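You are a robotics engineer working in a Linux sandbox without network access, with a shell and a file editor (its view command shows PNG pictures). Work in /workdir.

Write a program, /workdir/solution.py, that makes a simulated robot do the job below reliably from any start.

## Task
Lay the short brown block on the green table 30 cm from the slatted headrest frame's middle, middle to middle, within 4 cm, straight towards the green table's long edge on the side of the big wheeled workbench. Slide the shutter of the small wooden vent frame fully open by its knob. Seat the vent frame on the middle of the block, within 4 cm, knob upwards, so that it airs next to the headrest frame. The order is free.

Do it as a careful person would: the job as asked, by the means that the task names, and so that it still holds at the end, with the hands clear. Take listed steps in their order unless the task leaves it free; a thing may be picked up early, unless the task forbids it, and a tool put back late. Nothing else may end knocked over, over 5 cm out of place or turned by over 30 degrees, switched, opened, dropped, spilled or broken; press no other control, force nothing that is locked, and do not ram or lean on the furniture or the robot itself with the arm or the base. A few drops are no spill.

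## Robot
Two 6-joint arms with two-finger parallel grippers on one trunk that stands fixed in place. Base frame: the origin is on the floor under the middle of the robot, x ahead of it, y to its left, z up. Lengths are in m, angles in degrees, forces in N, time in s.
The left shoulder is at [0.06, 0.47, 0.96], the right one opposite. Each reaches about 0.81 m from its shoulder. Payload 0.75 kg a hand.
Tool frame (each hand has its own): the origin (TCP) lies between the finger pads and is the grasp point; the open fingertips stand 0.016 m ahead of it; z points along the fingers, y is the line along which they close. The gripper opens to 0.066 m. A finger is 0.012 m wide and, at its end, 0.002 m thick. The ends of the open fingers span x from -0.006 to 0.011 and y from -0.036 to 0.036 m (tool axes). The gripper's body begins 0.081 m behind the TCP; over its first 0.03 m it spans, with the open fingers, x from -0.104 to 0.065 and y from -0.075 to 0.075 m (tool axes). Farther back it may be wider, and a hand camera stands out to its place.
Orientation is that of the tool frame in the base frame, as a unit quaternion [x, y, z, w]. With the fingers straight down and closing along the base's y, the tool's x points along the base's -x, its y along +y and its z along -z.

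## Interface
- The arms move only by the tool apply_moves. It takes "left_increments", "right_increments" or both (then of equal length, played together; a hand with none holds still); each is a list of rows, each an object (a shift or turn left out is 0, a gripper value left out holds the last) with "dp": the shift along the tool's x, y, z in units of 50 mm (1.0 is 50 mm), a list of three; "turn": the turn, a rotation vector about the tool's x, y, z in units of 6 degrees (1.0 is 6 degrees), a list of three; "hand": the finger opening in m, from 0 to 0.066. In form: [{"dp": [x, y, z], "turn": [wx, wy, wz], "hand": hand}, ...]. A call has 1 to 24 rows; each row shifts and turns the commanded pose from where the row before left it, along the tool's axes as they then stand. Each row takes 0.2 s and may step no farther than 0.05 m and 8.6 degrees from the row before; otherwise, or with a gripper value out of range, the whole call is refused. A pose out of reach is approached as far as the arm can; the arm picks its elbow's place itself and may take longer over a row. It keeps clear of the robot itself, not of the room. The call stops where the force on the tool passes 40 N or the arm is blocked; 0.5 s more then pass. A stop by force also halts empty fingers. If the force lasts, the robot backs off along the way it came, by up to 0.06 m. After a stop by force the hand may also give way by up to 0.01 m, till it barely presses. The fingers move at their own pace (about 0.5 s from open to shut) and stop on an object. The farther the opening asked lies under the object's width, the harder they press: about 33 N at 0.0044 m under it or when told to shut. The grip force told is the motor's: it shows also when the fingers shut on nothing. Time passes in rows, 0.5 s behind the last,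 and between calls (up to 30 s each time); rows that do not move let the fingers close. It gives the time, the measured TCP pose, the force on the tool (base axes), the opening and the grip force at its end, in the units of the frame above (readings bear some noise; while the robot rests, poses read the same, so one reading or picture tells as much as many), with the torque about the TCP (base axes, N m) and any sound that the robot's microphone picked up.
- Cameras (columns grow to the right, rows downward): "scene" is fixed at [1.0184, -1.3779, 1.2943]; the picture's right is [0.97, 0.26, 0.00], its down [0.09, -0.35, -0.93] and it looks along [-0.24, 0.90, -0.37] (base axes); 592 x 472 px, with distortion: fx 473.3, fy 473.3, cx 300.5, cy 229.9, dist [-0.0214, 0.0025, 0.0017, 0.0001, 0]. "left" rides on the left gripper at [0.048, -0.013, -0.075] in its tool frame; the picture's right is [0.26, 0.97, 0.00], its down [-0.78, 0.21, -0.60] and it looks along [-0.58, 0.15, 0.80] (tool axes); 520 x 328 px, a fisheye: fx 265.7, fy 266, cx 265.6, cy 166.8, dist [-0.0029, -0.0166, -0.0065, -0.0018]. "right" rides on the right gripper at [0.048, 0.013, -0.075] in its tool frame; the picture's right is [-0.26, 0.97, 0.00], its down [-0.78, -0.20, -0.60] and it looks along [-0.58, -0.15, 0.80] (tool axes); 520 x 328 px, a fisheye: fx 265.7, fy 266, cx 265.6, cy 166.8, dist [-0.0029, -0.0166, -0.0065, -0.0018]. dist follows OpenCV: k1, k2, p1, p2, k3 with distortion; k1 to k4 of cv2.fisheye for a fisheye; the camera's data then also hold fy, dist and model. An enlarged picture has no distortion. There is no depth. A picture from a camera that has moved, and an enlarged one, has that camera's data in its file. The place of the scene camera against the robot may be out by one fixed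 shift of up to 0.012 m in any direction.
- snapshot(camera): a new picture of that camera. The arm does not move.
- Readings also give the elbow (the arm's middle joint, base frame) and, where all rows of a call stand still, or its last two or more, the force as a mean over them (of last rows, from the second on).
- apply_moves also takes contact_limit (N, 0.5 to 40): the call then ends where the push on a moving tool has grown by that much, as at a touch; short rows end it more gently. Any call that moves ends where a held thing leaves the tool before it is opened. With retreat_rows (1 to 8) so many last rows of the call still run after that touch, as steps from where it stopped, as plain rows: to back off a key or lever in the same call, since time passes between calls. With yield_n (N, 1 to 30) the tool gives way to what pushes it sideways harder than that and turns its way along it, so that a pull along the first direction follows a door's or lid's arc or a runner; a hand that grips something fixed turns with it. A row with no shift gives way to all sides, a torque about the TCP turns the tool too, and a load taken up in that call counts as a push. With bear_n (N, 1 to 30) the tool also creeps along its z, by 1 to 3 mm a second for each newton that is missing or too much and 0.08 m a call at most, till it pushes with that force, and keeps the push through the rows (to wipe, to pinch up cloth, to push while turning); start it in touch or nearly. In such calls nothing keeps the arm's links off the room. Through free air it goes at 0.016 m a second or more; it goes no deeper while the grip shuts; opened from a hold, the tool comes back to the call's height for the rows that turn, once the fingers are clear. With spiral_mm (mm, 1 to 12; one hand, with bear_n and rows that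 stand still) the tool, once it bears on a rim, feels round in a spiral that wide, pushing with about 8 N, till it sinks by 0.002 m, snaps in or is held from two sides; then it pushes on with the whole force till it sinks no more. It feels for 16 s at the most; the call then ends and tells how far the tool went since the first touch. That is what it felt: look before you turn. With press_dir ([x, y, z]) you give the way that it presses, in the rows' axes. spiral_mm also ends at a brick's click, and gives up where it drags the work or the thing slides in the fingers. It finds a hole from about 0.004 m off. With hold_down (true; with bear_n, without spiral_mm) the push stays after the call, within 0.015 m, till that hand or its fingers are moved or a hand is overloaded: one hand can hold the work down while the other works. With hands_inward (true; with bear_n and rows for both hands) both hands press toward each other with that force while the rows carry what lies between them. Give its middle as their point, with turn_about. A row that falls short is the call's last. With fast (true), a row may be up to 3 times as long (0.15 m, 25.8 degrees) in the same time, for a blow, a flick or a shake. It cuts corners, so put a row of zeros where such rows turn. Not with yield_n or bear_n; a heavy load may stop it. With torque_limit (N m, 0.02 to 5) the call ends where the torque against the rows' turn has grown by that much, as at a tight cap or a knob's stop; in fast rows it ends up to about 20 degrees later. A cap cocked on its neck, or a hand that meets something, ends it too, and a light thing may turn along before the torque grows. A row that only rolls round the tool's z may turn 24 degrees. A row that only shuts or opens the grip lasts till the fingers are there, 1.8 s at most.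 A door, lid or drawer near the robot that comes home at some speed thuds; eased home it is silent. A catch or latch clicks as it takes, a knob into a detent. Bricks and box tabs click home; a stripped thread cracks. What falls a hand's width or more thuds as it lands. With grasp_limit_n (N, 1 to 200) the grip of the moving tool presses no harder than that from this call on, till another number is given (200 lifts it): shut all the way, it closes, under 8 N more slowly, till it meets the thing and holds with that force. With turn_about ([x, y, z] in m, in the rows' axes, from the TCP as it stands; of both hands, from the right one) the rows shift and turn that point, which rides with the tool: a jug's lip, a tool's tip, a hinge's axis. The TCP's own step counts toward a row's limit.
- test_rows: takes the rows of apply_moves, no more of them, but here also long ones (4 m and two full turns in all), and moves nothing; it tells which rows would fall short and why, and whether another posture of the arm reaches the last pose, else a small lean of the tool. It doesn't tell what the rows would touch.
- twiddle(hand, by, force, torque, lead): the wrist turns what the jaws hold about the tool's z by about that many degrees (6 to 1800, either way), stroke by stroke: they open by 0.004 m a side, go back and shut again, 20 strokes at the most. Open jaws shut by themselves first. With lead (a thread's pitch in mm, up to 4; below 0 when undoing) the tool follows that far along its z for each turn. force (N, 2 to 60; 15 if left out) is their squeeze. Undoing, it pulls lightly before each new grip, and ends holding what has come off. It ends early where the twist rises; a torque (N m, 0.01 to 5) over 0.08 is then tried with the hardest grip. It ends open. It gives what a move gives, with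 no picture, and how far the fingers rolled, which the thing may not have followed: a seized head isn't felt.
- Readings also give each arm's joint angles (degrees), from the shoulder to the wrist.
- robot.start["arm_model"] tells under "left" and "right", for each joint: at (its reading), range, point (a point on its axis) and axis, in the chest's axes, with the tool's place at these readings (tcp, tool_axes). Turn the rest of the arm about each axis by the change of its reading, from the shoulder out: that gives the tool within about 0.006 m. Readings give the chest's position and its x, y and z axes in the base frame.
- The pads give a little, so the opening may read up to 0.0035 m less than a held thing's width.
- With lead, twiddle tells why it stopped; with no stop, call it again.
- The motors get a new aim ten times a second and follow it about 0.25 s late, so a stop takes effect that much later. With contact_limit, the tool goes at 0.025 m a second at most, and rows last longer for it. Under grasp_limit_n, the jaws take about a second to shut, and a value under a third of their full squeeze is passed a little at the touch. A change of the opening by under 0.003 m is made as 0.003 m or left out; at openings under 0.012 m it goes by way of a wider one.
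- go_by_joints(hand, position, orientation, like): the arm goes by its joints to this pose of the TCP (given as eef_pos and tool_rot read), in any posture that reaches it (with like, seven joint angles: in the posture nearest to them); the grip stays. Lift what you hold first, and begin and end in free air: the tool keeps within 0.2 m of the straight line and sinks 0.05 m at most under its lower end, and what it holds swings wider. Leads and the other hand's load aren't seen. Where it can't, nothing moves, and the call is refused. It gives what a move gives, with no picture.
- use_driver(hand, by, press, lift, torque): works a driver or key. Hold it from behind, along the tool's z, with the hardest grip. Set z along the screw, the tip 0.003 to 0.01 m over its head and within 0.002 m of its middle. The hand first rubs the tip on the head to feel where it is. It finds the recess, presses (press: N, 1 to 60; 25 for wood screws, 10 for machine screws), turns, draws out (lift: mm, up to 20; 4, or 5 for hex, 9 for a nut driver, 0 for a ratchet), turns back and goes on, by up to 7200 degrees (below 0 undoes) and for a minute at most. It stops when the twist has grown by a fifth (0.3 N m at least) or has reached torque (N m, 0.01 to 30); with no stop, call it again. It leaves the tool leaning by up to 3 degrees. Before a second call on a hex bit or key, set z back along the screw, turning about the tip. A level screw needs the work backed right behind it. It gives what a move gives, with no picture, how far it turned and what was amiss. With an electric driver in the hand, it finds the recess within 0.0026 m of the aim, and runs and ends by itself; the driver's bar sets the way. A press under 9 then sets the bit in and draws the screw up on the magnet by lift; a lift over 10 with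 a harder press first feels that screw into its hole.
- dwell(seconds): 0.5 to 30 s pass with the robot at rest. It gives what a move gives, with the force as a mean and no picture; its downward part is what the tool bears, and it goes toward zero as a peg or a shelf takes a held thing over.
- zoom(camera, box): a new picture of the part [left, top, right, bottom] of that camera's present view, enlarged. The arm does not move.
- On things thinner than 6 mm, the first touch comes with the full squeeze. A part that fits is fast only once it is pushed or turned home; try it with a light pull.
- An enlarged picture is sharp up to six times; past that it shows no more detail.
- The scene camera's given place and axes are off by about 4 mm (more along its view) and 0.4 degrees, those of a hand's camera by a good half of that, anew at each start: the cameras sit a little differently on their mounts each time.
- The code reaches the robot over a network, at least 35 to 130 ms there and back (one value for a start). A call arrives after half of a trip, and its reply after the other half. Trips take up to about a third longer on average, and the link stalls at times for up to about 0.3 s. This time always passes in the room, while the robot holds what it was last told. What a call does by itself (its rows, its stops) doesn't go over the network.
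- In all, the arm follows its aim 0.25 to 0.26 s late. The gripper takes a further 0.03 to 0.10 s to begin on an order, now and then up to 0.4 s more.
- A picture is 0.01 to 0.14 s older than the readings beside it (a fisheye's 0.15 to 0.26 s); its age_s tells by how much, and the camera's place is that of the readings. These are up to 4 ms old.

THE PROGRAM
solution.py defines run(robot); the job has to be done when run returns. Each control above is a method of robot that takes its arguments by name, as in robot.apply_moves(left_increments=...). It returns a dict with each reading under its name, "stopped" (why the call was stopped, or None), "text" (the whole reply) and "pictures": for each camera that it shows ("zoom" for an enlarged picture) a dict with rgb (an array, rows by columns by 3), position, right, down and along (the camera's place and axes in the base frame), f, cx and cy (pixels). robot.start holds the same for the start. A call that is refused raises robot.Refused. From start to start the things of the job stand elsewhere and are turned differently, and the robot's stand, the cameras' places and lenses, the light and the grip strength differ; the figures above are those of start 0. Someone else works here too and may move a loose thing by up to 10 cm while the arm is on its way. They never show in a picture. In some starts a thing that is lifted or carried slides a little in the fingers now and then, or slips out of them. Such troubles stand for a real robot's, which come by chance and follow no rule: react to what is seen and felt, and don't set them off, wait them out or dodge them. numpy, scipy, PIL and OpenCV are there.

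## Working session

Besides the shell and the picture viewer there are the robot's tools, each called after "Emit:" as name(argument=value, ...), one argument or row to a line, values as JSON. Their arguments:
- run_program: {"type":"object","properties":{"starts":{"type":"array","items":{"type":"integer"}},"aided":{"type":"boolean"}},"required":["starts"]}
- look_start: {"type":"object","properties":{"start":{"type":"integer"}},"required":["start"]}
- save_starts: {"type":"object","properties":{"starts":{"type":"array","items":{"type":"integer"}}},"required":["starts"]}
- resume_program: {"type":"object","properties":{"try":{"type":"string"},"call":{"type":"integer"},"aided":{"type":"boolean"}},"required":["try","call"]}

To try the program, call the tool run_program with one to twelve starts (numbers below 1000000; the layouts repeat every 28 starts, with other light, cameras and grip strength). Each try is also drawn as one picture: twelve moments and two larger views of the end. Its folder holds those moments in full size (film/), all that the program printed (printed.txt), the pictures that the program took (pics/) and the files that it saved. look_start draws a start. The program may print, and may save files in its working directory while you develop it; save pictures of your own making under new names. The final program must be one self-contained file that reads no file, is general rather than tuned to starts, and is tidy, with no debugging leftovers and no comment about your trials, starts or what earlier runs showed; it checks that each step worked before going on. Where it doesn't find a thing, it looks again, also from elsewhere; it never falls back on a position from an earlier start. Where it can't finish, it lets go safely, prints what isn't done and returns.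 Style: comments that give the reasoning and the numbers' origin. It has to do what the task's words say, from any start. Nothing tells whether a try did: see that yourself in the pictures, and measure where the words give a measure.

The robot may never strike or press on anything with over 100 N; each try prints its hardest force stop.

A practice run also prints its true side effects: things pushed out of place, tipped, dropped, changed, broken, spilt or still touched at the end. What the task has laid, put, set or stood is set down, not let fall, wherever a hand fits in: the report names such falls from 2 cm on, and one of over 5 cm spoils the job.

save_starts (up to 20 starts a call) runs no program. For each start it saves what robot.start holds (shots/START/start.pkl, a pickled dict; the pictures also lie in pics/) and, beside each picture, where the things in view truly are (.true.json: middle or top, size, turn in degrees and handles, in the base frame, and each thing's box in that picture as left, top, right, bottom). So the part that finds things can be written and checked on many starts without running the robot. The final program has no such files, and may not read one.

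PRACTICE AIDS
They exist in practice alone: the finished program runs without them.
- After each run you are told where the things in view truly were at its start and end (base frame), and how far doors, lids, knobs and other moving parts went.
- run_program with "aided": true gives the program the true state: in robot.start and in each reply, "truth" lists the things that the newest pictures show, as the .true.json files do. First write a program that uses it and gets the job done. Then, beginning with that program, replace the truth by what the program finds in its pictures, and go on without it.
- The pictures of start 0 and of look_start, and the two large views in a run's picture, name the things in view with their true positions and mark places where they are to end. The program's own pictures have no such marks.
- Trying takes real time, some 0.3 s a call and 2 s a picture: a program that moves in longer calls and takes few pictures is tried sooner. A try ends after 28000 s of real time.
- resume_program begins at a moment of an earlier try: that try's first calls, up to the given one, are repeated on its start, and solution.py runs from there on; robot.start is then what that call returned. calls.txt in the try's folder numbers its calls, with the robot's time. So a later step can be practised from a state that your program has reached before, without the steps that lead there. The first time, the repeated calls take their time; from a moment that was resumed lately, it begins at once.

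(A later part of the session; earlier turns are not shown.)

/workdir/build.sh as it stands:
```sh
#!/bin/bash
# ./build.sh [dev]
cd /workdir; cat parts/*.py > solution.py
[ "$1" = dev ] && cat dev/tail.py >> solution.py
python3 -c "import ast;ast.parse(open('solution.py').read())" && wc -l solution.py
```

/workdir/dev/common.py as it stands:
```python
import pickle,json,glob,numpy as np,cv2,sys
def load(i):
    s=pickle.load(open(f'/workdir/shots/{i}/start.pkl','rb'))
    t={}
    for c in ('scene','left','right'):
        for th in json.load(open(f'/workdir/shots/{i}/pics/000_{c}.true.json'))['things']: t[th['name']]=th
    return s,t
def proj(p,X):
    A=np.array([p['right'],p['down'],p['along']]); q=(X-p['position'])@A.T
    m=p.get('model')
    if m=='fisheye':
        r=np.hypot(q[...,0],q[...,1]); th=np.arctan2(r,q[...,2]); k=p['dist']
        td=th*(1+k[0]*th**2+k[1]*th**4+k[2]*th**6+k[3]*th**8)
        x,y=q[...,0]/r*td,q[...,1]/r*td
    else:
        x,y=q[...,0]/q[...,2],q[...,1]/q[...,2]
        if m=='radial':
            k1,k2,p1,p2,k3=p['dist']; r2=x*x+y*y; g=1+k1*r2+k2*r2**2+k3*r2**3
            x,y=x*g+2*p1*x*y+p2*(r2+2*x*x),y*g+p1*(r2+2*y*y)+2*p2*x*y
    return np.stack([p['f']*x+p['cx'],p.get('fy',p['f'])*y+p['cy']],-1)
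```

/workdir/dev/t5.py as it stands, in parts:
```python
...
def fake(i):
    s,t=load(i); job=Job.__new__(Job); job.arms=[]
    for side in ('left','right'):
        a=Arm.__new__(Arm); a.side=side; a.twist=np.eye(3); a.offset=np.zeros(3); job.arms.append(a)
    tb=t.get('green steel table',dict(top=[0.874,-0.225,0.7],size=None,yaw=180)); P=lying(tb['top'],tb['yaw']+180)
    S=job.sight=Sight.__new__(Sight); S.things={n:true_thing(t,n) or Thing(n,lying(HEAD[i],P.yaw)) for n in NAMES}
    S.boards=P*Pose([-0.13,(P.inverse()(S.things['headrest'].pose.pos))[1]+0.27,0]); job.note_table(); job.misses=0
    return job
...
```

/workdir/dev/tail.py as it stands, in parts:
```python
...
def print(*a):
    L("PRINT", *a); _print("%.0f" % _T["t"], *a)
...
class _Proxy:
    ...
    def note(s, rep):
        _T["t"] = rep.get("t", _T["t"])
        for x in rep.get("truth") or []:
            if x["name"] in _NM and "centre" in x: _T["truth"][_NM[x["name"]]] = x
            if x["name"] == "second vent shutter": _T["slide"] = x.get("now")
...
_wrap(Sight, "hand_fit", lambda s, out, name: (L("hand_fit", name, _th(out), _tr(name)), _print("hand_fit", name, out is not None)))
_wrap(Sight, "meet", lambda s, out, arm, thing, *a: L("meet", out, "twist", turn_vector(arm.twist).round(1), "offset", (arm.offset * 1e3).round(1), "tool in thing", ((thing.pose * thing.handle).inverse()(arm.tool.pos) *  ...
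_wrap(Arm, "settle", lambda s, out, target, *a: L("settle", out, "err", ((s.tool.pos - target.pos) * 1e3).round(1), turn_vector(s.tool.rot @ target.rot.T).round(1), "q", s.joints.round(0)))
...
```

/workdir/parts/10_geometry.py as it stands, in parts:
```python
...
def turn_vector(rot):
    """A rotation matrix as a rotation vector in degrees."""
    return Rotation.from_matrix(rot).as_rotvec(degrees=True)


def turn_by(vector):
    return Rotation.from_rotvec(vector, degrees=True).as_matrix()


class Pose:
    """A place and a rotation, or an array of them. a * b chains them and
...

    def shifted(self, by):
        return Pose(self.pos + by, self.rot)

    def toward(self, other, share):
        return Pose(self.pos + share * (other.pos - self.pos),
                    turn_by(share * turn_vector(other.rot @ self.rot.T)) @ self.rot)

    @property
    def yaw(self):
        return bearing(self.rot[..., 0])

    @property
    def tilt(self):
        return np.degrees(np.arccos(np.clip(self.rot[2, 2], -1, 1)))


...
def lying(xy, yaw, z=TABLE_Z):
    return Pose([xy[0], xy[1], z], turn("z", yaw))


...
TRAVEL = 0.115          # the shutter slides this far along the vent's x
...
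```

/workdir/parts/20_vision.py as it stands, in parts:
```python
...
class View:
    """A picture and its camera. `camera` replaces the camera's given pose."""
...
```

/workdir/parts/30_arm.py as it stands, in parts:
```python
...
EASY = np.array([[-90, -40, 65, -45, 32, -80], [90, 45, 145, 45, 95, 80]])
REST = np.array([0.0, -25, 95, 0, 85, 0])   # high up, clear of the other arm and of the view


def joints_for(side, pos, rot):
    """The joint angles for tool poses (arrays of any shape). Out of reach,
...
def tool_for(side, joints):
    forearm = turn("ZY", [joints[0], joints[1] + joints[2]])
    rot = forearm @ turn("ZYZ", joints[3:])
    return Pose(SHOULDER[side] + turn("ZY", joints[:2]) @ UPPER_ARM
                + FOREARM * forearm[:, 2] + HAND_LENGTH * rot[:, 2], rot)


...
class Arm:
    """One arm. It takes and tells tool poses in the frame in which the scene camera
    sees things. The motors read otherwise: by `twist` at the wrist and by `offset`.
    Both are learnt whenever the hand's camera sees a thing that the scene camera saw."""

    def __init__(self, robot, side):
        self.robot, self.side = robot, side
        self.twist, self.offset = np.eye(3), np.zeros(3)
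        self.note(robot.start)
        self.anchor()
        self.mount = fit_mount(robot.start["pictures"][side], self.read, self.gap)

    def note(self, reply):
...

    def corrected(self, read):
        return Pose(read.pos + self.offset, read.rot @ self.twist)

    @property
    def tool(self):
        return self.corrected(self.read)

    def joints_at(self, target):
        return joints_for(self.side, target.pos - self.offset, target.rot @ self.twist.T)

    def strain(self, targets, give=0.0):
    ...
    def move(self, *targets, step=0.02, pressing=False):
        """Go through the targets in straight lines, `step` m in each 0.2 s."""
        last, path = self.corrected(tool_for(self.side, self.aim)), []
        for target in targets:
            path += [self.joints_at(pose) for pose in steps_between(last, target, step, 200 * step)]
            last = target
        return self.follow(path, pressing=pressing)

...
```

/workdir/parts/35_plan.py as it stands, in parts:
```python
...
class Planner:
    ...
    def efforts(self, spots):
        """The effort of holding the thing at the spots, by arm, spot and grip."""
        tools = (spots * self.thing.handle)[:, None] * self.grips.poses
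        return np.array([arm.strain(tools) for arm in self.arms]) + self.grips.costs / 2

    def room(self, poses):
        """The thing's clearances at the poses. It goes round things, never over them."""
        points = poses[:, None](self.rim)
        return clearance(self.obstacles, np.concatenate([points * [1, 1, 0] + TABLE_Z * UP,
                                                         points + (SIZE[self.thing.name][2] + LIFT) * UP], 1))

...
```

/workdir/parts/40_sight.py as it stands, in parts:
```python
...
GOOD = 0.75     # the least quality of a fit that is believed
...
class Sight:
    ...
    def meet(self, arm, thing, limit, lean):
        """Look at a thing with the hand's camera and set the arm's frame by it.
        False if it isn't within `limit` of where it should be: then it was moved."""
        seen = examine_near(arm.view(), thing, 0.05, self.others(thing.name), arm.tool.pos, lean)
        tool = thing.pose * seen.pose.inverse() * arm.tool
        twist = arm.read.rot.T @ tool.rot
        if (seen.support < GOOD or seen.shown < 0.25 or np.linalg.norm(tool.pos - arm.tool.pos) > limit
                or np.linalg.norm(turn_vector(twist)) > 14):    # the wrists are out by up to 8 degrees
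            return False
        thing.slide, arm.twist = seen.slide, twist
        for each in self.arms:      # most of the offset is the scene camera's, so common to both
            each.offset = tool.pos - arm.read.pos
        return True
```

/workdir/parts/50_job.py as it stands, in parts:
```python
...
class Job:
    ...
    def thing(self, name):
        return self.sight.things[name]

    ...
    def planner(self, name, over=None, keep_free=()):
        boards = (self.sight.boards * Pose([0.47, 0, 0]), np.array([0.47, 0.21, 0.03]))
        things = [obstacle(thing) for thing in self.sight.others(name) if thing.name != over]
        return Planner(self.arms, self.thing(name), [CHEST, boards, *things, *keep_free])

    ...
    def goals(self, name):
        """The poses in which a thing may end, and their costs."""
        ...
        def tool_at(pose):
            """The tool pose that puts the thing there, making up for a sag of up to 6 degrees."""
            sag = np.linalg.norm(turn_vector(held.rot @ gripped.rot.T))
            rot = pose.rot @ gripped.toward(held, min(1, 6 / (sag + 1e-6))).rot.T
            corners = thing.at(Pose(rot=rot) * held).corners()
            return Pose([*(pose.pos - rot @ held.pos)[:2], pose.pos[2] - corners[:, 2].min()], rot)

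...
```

```bash
cd /workdir/dev && cat > t7.py <<'EOF'
from lib import *
D=pickle.load(open('toolerr.pkl','rb'))[3:]
import itertools
def err(a,b): return np.r_[(b.pos-a.pos)*1e3,turn_vector(b.rot@a.rot.T)]
def jac(h,q):
    t=tool_for(h,q); return np.stack([err(t,tool_for(h,q+0.01*e))/0.01 for e in np.eye(6)],-1)
G={}
for i,h,n,p,R,tp,tR in D: G.setdefault((i,h),[]).append((Pose(p,R),Pose(tp,tR)))
# whole fits
DQ=[]
for (i,h),obs in G.items():
    if len(obs)<3: continue
    A=np.vstack([jac(h,joints_for(h,a.pos,a.rot))/np.r_[2,2,2,.5,.5,.5][:,None] for a,b in obs]); y=np.concatenate([err(a,b)/np.r_[2,2,2,.5,.5,.5] for a,b in obs])
    x=np.linalg.lstsq(A,y,rcond=None)[0]; r=(y-A@x).reshape(-1,6)*np.r_[2,2,2,.5,.5,.5]; DQ.append(x)
    print(i,h[0],len(obs),'dq',x.round(1),'rms',np.sqrt((r**2).mean(0)).round(1))
print(np.sqrt((np.array(DQ)**2).mean(0)))
def ev(kind,S=None,so=8):
    E=[]
    for (i,h),obs in G.items():
        for (a,b),(c,d) in itertools.permutations(obs,2):
            if kind=='twist': pred=Pose(c.pos+b.pos-a.pos,c.rot@a.rot.T@b.rot)
            else:
                q=joints_for(h,a.pos,a.rot); J=np.hstack([jac(h,q),np.eye(6)[:,:3]])
                P=np.zeros((9,9)); P[:6,:6]=S(h); P[6:,6:]=np.eye(3)*so**2
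                x=P@J.T@np.linalg.solve(J@P@J.T+np.diag([.01]*3+[.001]*3),err(a,b))
                pred=tool_for(h,joints_for(h,c.pos,c.rot)+x[:6]).shifted(x[6:]/1e3)
            E.append(err(pred,d))
    E=np.array(E); return np.sqrt((E**2).mean(0)).round(2),np.abs(E).max(0).round(1)
print('twist',*ev('twist'))
for so in (3,10,30):
  print('diag',so,*ev('dq',lambda h:np.diag(np.array([1,1,1.3,3,2,3.5])**2),so))
  def S(h,w=4):
    P=np.diag(np.array([1.5,1.5,2,3,2.5,3.5])**2); J=jac(h,np.array([0,25,95,0,50,0.]))[:3]
    return P-P@J.T@np.linalg.solve(J@P@J.T+w**2*np.eye(3),J@P)
  print('null',so,*ev('dq',S,so))
  print('wrist',so,*ev('dq',lambda h:np.diag(np.array([.01,.01,.01,3,3,3])**2),so))
EOF
python3 t7.py
```

```text
0 l 5 dq [-1.4  0.7 -0.7  4.8  0.6 -1. ] rms [1.6 0.3 0.9 0.3 0.2 0.1]
4 r 6 dq [-0.9  0.4 -0.6  1.2  1.3 -3.2] rms [1.9 2.1 0.6 0.5 0.4 0.3]
4 l 5 dq [-0.5 -1.8  2.3 -2.1 -4.6 -3.5] rms [1.1 2.1 2.2 0.4 0.2 0.2]
5 r 6 dq [-1.  -0.1 -0.4  3.2  1.   3.4] rms [1.1 2.1 1.2 0.6 0.4 0.3]
5 l 5 dq [ 0.2 -0.8  1.1 -1.2 -1.4 -1.7] rms [1.8 2.1 1.2 0.5 0.3 0.4]
8 r 6 dq [ 0.6  0.5 -0.6 -2.4  0.6 -3.2] rms [1.2 1.8 0.9 0.3 0.4 0.2]
8 l 5 dq [-1.4  0.4 -0.7  3.2 -0.9  0.9] rms [1.3 3.5 0.4 0.6 0.5 0.1]
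13 r 6 dq [-0.3 -0.6  0.8  1.5 -1.1  4.3] rms [1.9 2.  1.6 0.5 0.4 0.3]
13 l 5 dq [-0.1 -0.5  0.5 -0.9 -0.8 -1.8] rms [1.1 0.6 0.6 0.4 0.3 0.3]
20 l 9 dq [ 0.9 -0.5  0.6 -2.7 -0.6  2.6] rms [1.2 1.3 0.8 0.4 0.2 0.1]
[0.863 0.768 0.975 2.586 1.719 2.777]
twist [3.44 4.34 1.98 1.19 1.44 0.96] [12.7 14.1  7.4  4.   4.7  3.9]
diag 3 [2.26 3.25 1.62 0.73 0.56 0.47] [12.3 16.1  4.8  2.4  1.9  1.6]
null 3 [2.31 3.15 1.75 0.74 0.56 0.46] [12.3 14.1  7.   2.4  2.1  1.6]
wrist 3 [2.25 3.18 1.35 0.69 0.53 0.42] [10.5 11.2  4.6  2.   1.8  1.3]
diag 10 [2.01 3.02 1.32 0.68 0.53 0.43] [ 9.4 12.8  4.2  1.9  1.7  1.5]
null 10 [2.16 2.99 1.64 0.73 0.54 0.44] [10.5 12.2  5.9  2.   2.   1.5]
wrist 10 [2.25 3.18 1.35 0.69 0.53 0.42] [10.5 11.2  4.6  2.   1.8  1.3]
diag 30 [2.07 3.06 1.35 0.67 0.53 0.43] [ 8.7 11.8  4.6  1.9  1.9  1.6]
null 30 [2.15 2.98 1.64 0.72 0.53 0.44] [10.2 11.9  6.   1.9  2.   1.4]
wrist 30 [2.25 3.18 1.35 0.69 0.53 0.42] [10.5 11.2  4.6  2.   1.8  1.3]
```

```bash
cd /workdir && python3 - <<'EOF'
import re
def sub(path, old, new, count=1):
    s=open(path).read(); assert old in s, (path, old); open(path,'w').write(s.replace(old,new,count))
p='parts/30_arm.py'
sub(p,'''    """One arm. It takes and tells tool poses in the frame in which the scene camera
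    sees things. The motors read otherwise: by `twist` at the wrist and by `offset`.
    Both are learnt whenever the hand's camera sees a thing that the scene camera saw."""
''','''    """One arm. It takes and tells tool poses in the frame in which the scene camera
    sees things. Each joint's reading is out by its `bias` and that camera by `offset`.
    Both are learnt whenever the hand's camera sees a thing that the scene camera saw."""
''')
sub(p,"self.twist, self.offset = np.eye(3), np.zeros(3)","self.bias, self.offset = np.zeros(6), np.zeros(3)")
sub(p,'''    def corrected(self, read):
        return Pose(read.pos + self.offset, read.rot @ self.twist)

    @property
    def tool(self):
        return self.corrected(self.read)

    def joints_at(self, target):
        return joints_for(self.side, target.pos - self.offset, target.rot @ self.twist.T)
''','''    def tool_at(self, joints):
        return tool_for(self.side, joints + self.bias).shifted(self.offset)

    @property
    def tool(self):
        return self.tool_at(self.joints)

    def joints_at(self, target):
        return joints_for(self.side, target.pos - self.offset, target.rot) - self.bias

    def learn(self, seen):
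        """Change bias and offset as little as it takes for the tool to be where it was seen."""
        for _ in range(3):
            effects = [self.tool.error_to(self.tool_at(self.joints + 0.01 * change)) / 0.01
                       for change in np.diag(BIAS_SPREAD)] + list(OFFSET_SPREAD * np.eye(6)[:3])
            shares = np.linalg.lstsq(np.transpose(effects), self.tool.error_to(seen), rcond=None)[0]
            self.bias = self.bias + shares[:6] * BIAS_SPREAD
            self.offset = self.offset + shares[6:] * OFFSET_SPREAD
''')
sub(p,"self.corrected(tool_for(self.side, self.aim))","self.tool_at(self.aim)")
sub(p,'''# high up, clear of the other arm and of the view
''','''# high up, clear of the other arm and of the view
# How far the joints' readings (degrees) and the scene camera's view (m) are commonly out.
BIAS_SPREAD, OFFSET_SPREAD = np.array([1.0, 1.0, 1.3, 3.0, 2.0, 3.5]), 0.01
''')
sub('parts/10_geometry.py','''    @property
    def yaw(self):''','''    def error_to(self, other):
        """The shift and the turn (degrees) that lead to the other pose, in base axes."""
        return np.concatenate([other.pos - self.pos, turn_vector(other.rot @ self.rot.T)])

    @property
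    def yaw(self):''')
p='parts/40_sight.py'
sub(p,'''        twist = arm.read.rot.T @ tool.rot
        if (seen.support < GOOD or seen.shown < 0.25 or np.linalg.norm(tool.pos - arm.tool.pos) > limit
                or np.linalg.norm(turn_vector(twist)) > 14):    # the wrists are out by up to 8 degrees
            return False
        thing.slide, arm.twist = seen.slide, twist
        for each in self.arms:      # most of the offset is the scene camera's, so common to both
            each.offset = tool.pos - arm.read.pos
        return True
''','''        twist = np.linalg.norm(arm.read.error_to(tool)[3:])
        if (seen.support < GOOD or seen.shown < 0.25 or np.linalg.norm(tool.pos - arm.tool.pos) > limit
                or twist > 14):     # the readings are out by up to 8 degrees
            return False
        thing.slide = seen.slide
        arm.learn(tool)
        for other in self.arms:     # the scene camera's error is common to both arms
            if not other.bias.any():
                other.offset = tool.pos - arm.read.pos
        return True
''')
sub('dev/tail.py','"twist", turn_vector(arm.twist).round(1)','"bias", arm.bias.round(1)')
sub('dev/t5.py','a.twist=np.eye(3)','a.bias=np.zeros(6)')
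EOF
cd dev && python3 - <<'EOF'
from lib import *
s,t=load(0); a=Arm.__new__(Arm); a.side='left'; a.bias=np.zeros(6); a.offset=np.zeros(3); a.note(s)
print((a.tool.error_to(a.read)))
seen=Pose(a.read.pos+[.02,.01,0],a.read.rot@turn_by([3,-2,6])); a.learn(seen); print(a.tool.error_to(seen),a.bias,a.offset, a.joints_at(seen)-a.joints)
EOF
cd .. && ./build.sh dev
```

```text
[ 0. -0.  0.  0. -0.  0.]
[-0.  0.  0. -0.  0.  0.] [ 0.86  -0.244 -0.574 -1.517 -2.473  7.268] [ 0.009  0.015 -0.005] [ 0. -0.  0.  0.  0. -0.]
1335 solution.py
```

Emit:
look_start(
  start=19,
)

```text
t: 0.0
left_eef_pos: [0.2884, -0.0196, 0.9271]
left_tool_rot: [0.002, 1.0, 0.007, -0.004]
left_force: [0.3, -1.4, 0.8]
left_wrist_torque: [0.08, 0.0, -0.01]
left_finger_gap: 0.0661
left_finger_force: 0.1
left_joint angles: [65.0, 41.6, 0.0, 51.8, 0.1, 87.5, 64.7]
left_elbow: [0.1629, 0.2491, 1.145]
right_eef_pos: [0.3823, -0.4575, 0.9782]
right_tool_rot: [-0.001, 1.0, 0.0, -0.005]
right_force: [-0.4, 0.3, -0.4]
right_wrist_torque: [0.0, -0.05, 0.02]
right_finger_gap: 0.0661
right_finger_force: 0.1
right_joint angles: [2.2, -4.3, 0.0, 110.9, 0.0, 73.9, 2.1]
right_elbow: [0.097, -0.469, 1.2638]
chest position: [-0.0001, -0.0001, 0.9599]
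chest axes: [[1.0, 0.0, 0.0], [0.0, 1.0, 0.0], [0.0, 0.0, 1.0]]
pictures: runs/011_start19/pics/000_scene.png, runs/011_start19/pics/000_right.png, runs/011_start19/pics/000_left.png
```

View /workdir/runs/011_start19/pics/000_scene.png

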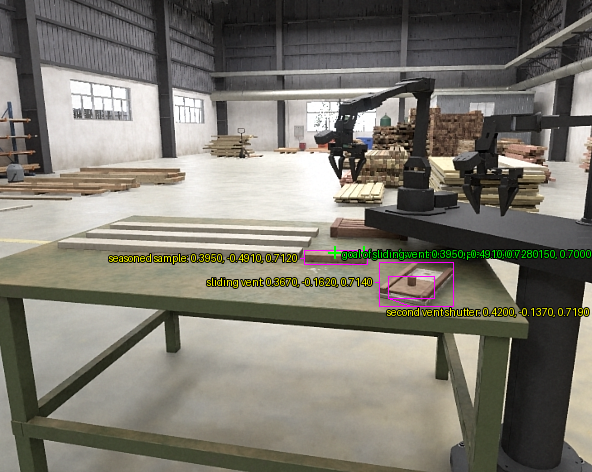

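```bash
cd /workdir/dev && python3 -c "
from lib import *
s,t=load(19)
for k,v in t.items(): print(k,v)
p=s['pictures']['scene']; print(p['position'],p['along'])
"; python3 t5.py 19
```

```text
seasoned sample {'name': 'seasoned sample', 'centre': [0.395, -0.491, 0.712], 'size': [0.2, 0.06, 0.025], 'yaw': 139.0, 'tilt': 0, 'foot_top_z': [0.7, 0.725], 'box': [193, -28, 310, 124]}
green steel table {'name': 'green steel table', 'top': [0.495, -0.742, 0.7], 'size': [1.0, 0.8], 'yaw': 135.0}
second vent shutter {'name': 'second vent shutter', 'centre': [0.42, -0.137, 0.719], 'handles': [[0.42, -0.137, 0.736]], 'moves': 'slides', 'axis': [-0.91, -0.42, 0.0], 'now': 0.0, 'shut_open': [0.0, 0.115], 'box': [435, -23, 509, 94]}
sliding vent {'name': 'sliding vent', 'centre': [0.367, -0.162, 0.714], 'size': [0.26, 0.12, 0.028], 'yaw': -155.0, 'tilt': 0, 'foot_top_z': [0.7, 0.728], 'box': [360, -108, 526, 111]}
[1.267 0.633 1.117] [-0.535 -0.818 -0.211]
19 9.8s rel 51 ['seat the vent'] 
     carry block r tilt -12 x -4 yaw 180 via 0 dyaw 15 d 0.15 q2 [34. 25.]
     open r tilt 0 x -3 yaw 180 via 0 dyaw 0 d 0.13 q2 [46. 30.]
     carry vent r tilt 0 x -3 yaw 180 via 0 dyaw 0 d 0.05 q2 [32. 32.]
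     carry vent r tilt 0 x -3 yaw 180 via 0 dyaw 0 d 0.04 q2 [32. 29.]
     carry vent r tilt 0 x -3 yaw 180 via 0 dyaw 0 d 0.04 q2 [29. 32.]
     carry vent r tilt 0 x -3 yaw 180 via 0 dyaw 0 d 0.04 q2 [32. 29.]
     carry vent r tilt 0 x -3 yaw 180 via 0 dyaw 0 d 0.04 q2 [29. 32.]
     carry vent r tilt 0 x -3 yaw 180 via 0 dyaw 0 d 0.04 q2 [32. 29.]
```

```bash
cd /workdir/dev && python3 -c "
from lib import *
im=cv2.imread('../runs/011_start19/pics/000_scene.png'); cv2.imwrite('../view/a.png',cv2.resize(im[200:330,290:592],None,fx=4,fy=4,interpolation=cv2.INTER_CUBIC))
print(open('../runs/011_start19/pics/000_scene.json').read()[:1500])
"; cat ../runs/005_start19/printed.txt | head; ls ../runs/005_start19 ../runs/011_start19
```

```text
{"position": [1.2669, 0.6327, 1.1166], "right": [-0.8368, 0.5475, 0.0], "down": [0.1154, 0.1764, -0.9775], "along": [-0.5352, -0.818, -0.2108], "f": 456.3, "cx": 300.5, "cy": 229.9, "fy": 456.3, "dist": [-0.0214, 0.0025, 0.0017, 0.0001, 0], "model": "radial", "age_s": 0.052}
../runs/005_start19:
pics

../runs/011_start19:
picscat: ../runs/005_start19/printed.txt: No such file or directory
```

View /workdir/view/a.png

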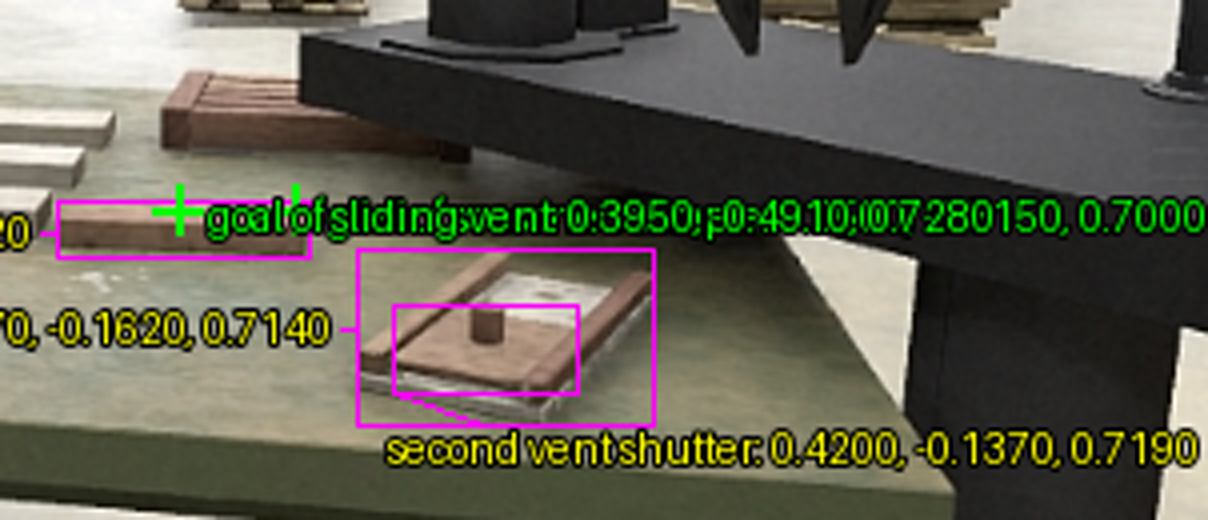

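```bash
cd /workdir/dev && python3 - <<'EOF'
from t5 import *
s,t=load(19); v=View(s['pictures']['scene'])
def bp(u,z):
    d=v.camera.rot@np.r_[(np.array(u)-v.centre)/v.focal,1]; return v.camera.pos+d*(z-v.camera.pos[2])/d[2]
print(bp((363.7,252.7),.7),bp((334.7,252.7),.728))
for u in [(330.5,236.5),(407,240),(523,323)]: print(u,bp(u,.7))
job=fake(19); print(job.goal,job.table.yaw,job.sight.boards.pos)
job.thing('block').pose=lying(job.goal,150); job.thing('vent').slide=TRAVEL
pl=job.planner('vent',over='block'); g,c=job.goals('vent')
print(pl.room(g).round(3)[:12]); print(pl.efforts(g).min(-1).round(1))
EOF
```

```text
[ 0.231 -0.544  0.7  ] [ 0.381 -0.517  0.728]
(330.5, 236.5) [ 0.177 -0.811  0.7  ]
(407, 240) [-0.038 -0.597  0.7  ]
(523, 323) [0.333 0.11  0.7  ]
[ 0.252 -0.538  0.7  ] -45.000000000000014 [ 0.362 -0.691  0.7  ]
[[0.004 0.045 0.108]
 [0.004 0.04  0.085]
 [0.004 0.046 0.071]
 [0.004 0.063 0.067]
 [0.004 0.091 0.072]
 [0.004 0.126 0.085]
 [0.004 0.099 0.074]
 [0.01  0.077 0.071]
 [0.027 0.062 0.075]
 [0.004 0.053 0.089]
 [0.004 0.053 0.11 ]
 [0.004 0.06  0.14 ]]
[[inf inf inf inf inf inf inf inf inf inf inf inf inf inf inf inf inf inf inf inf inf inf inf inf]
 [0.2 0.2 0.2 0.2 0.2 0.2 0.2 0.1 0.  0.  0.  0.  0.  0.  0.  0.  0.  0.  0.1 0.1 0.2 0.2 0.2 0.2]]
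```

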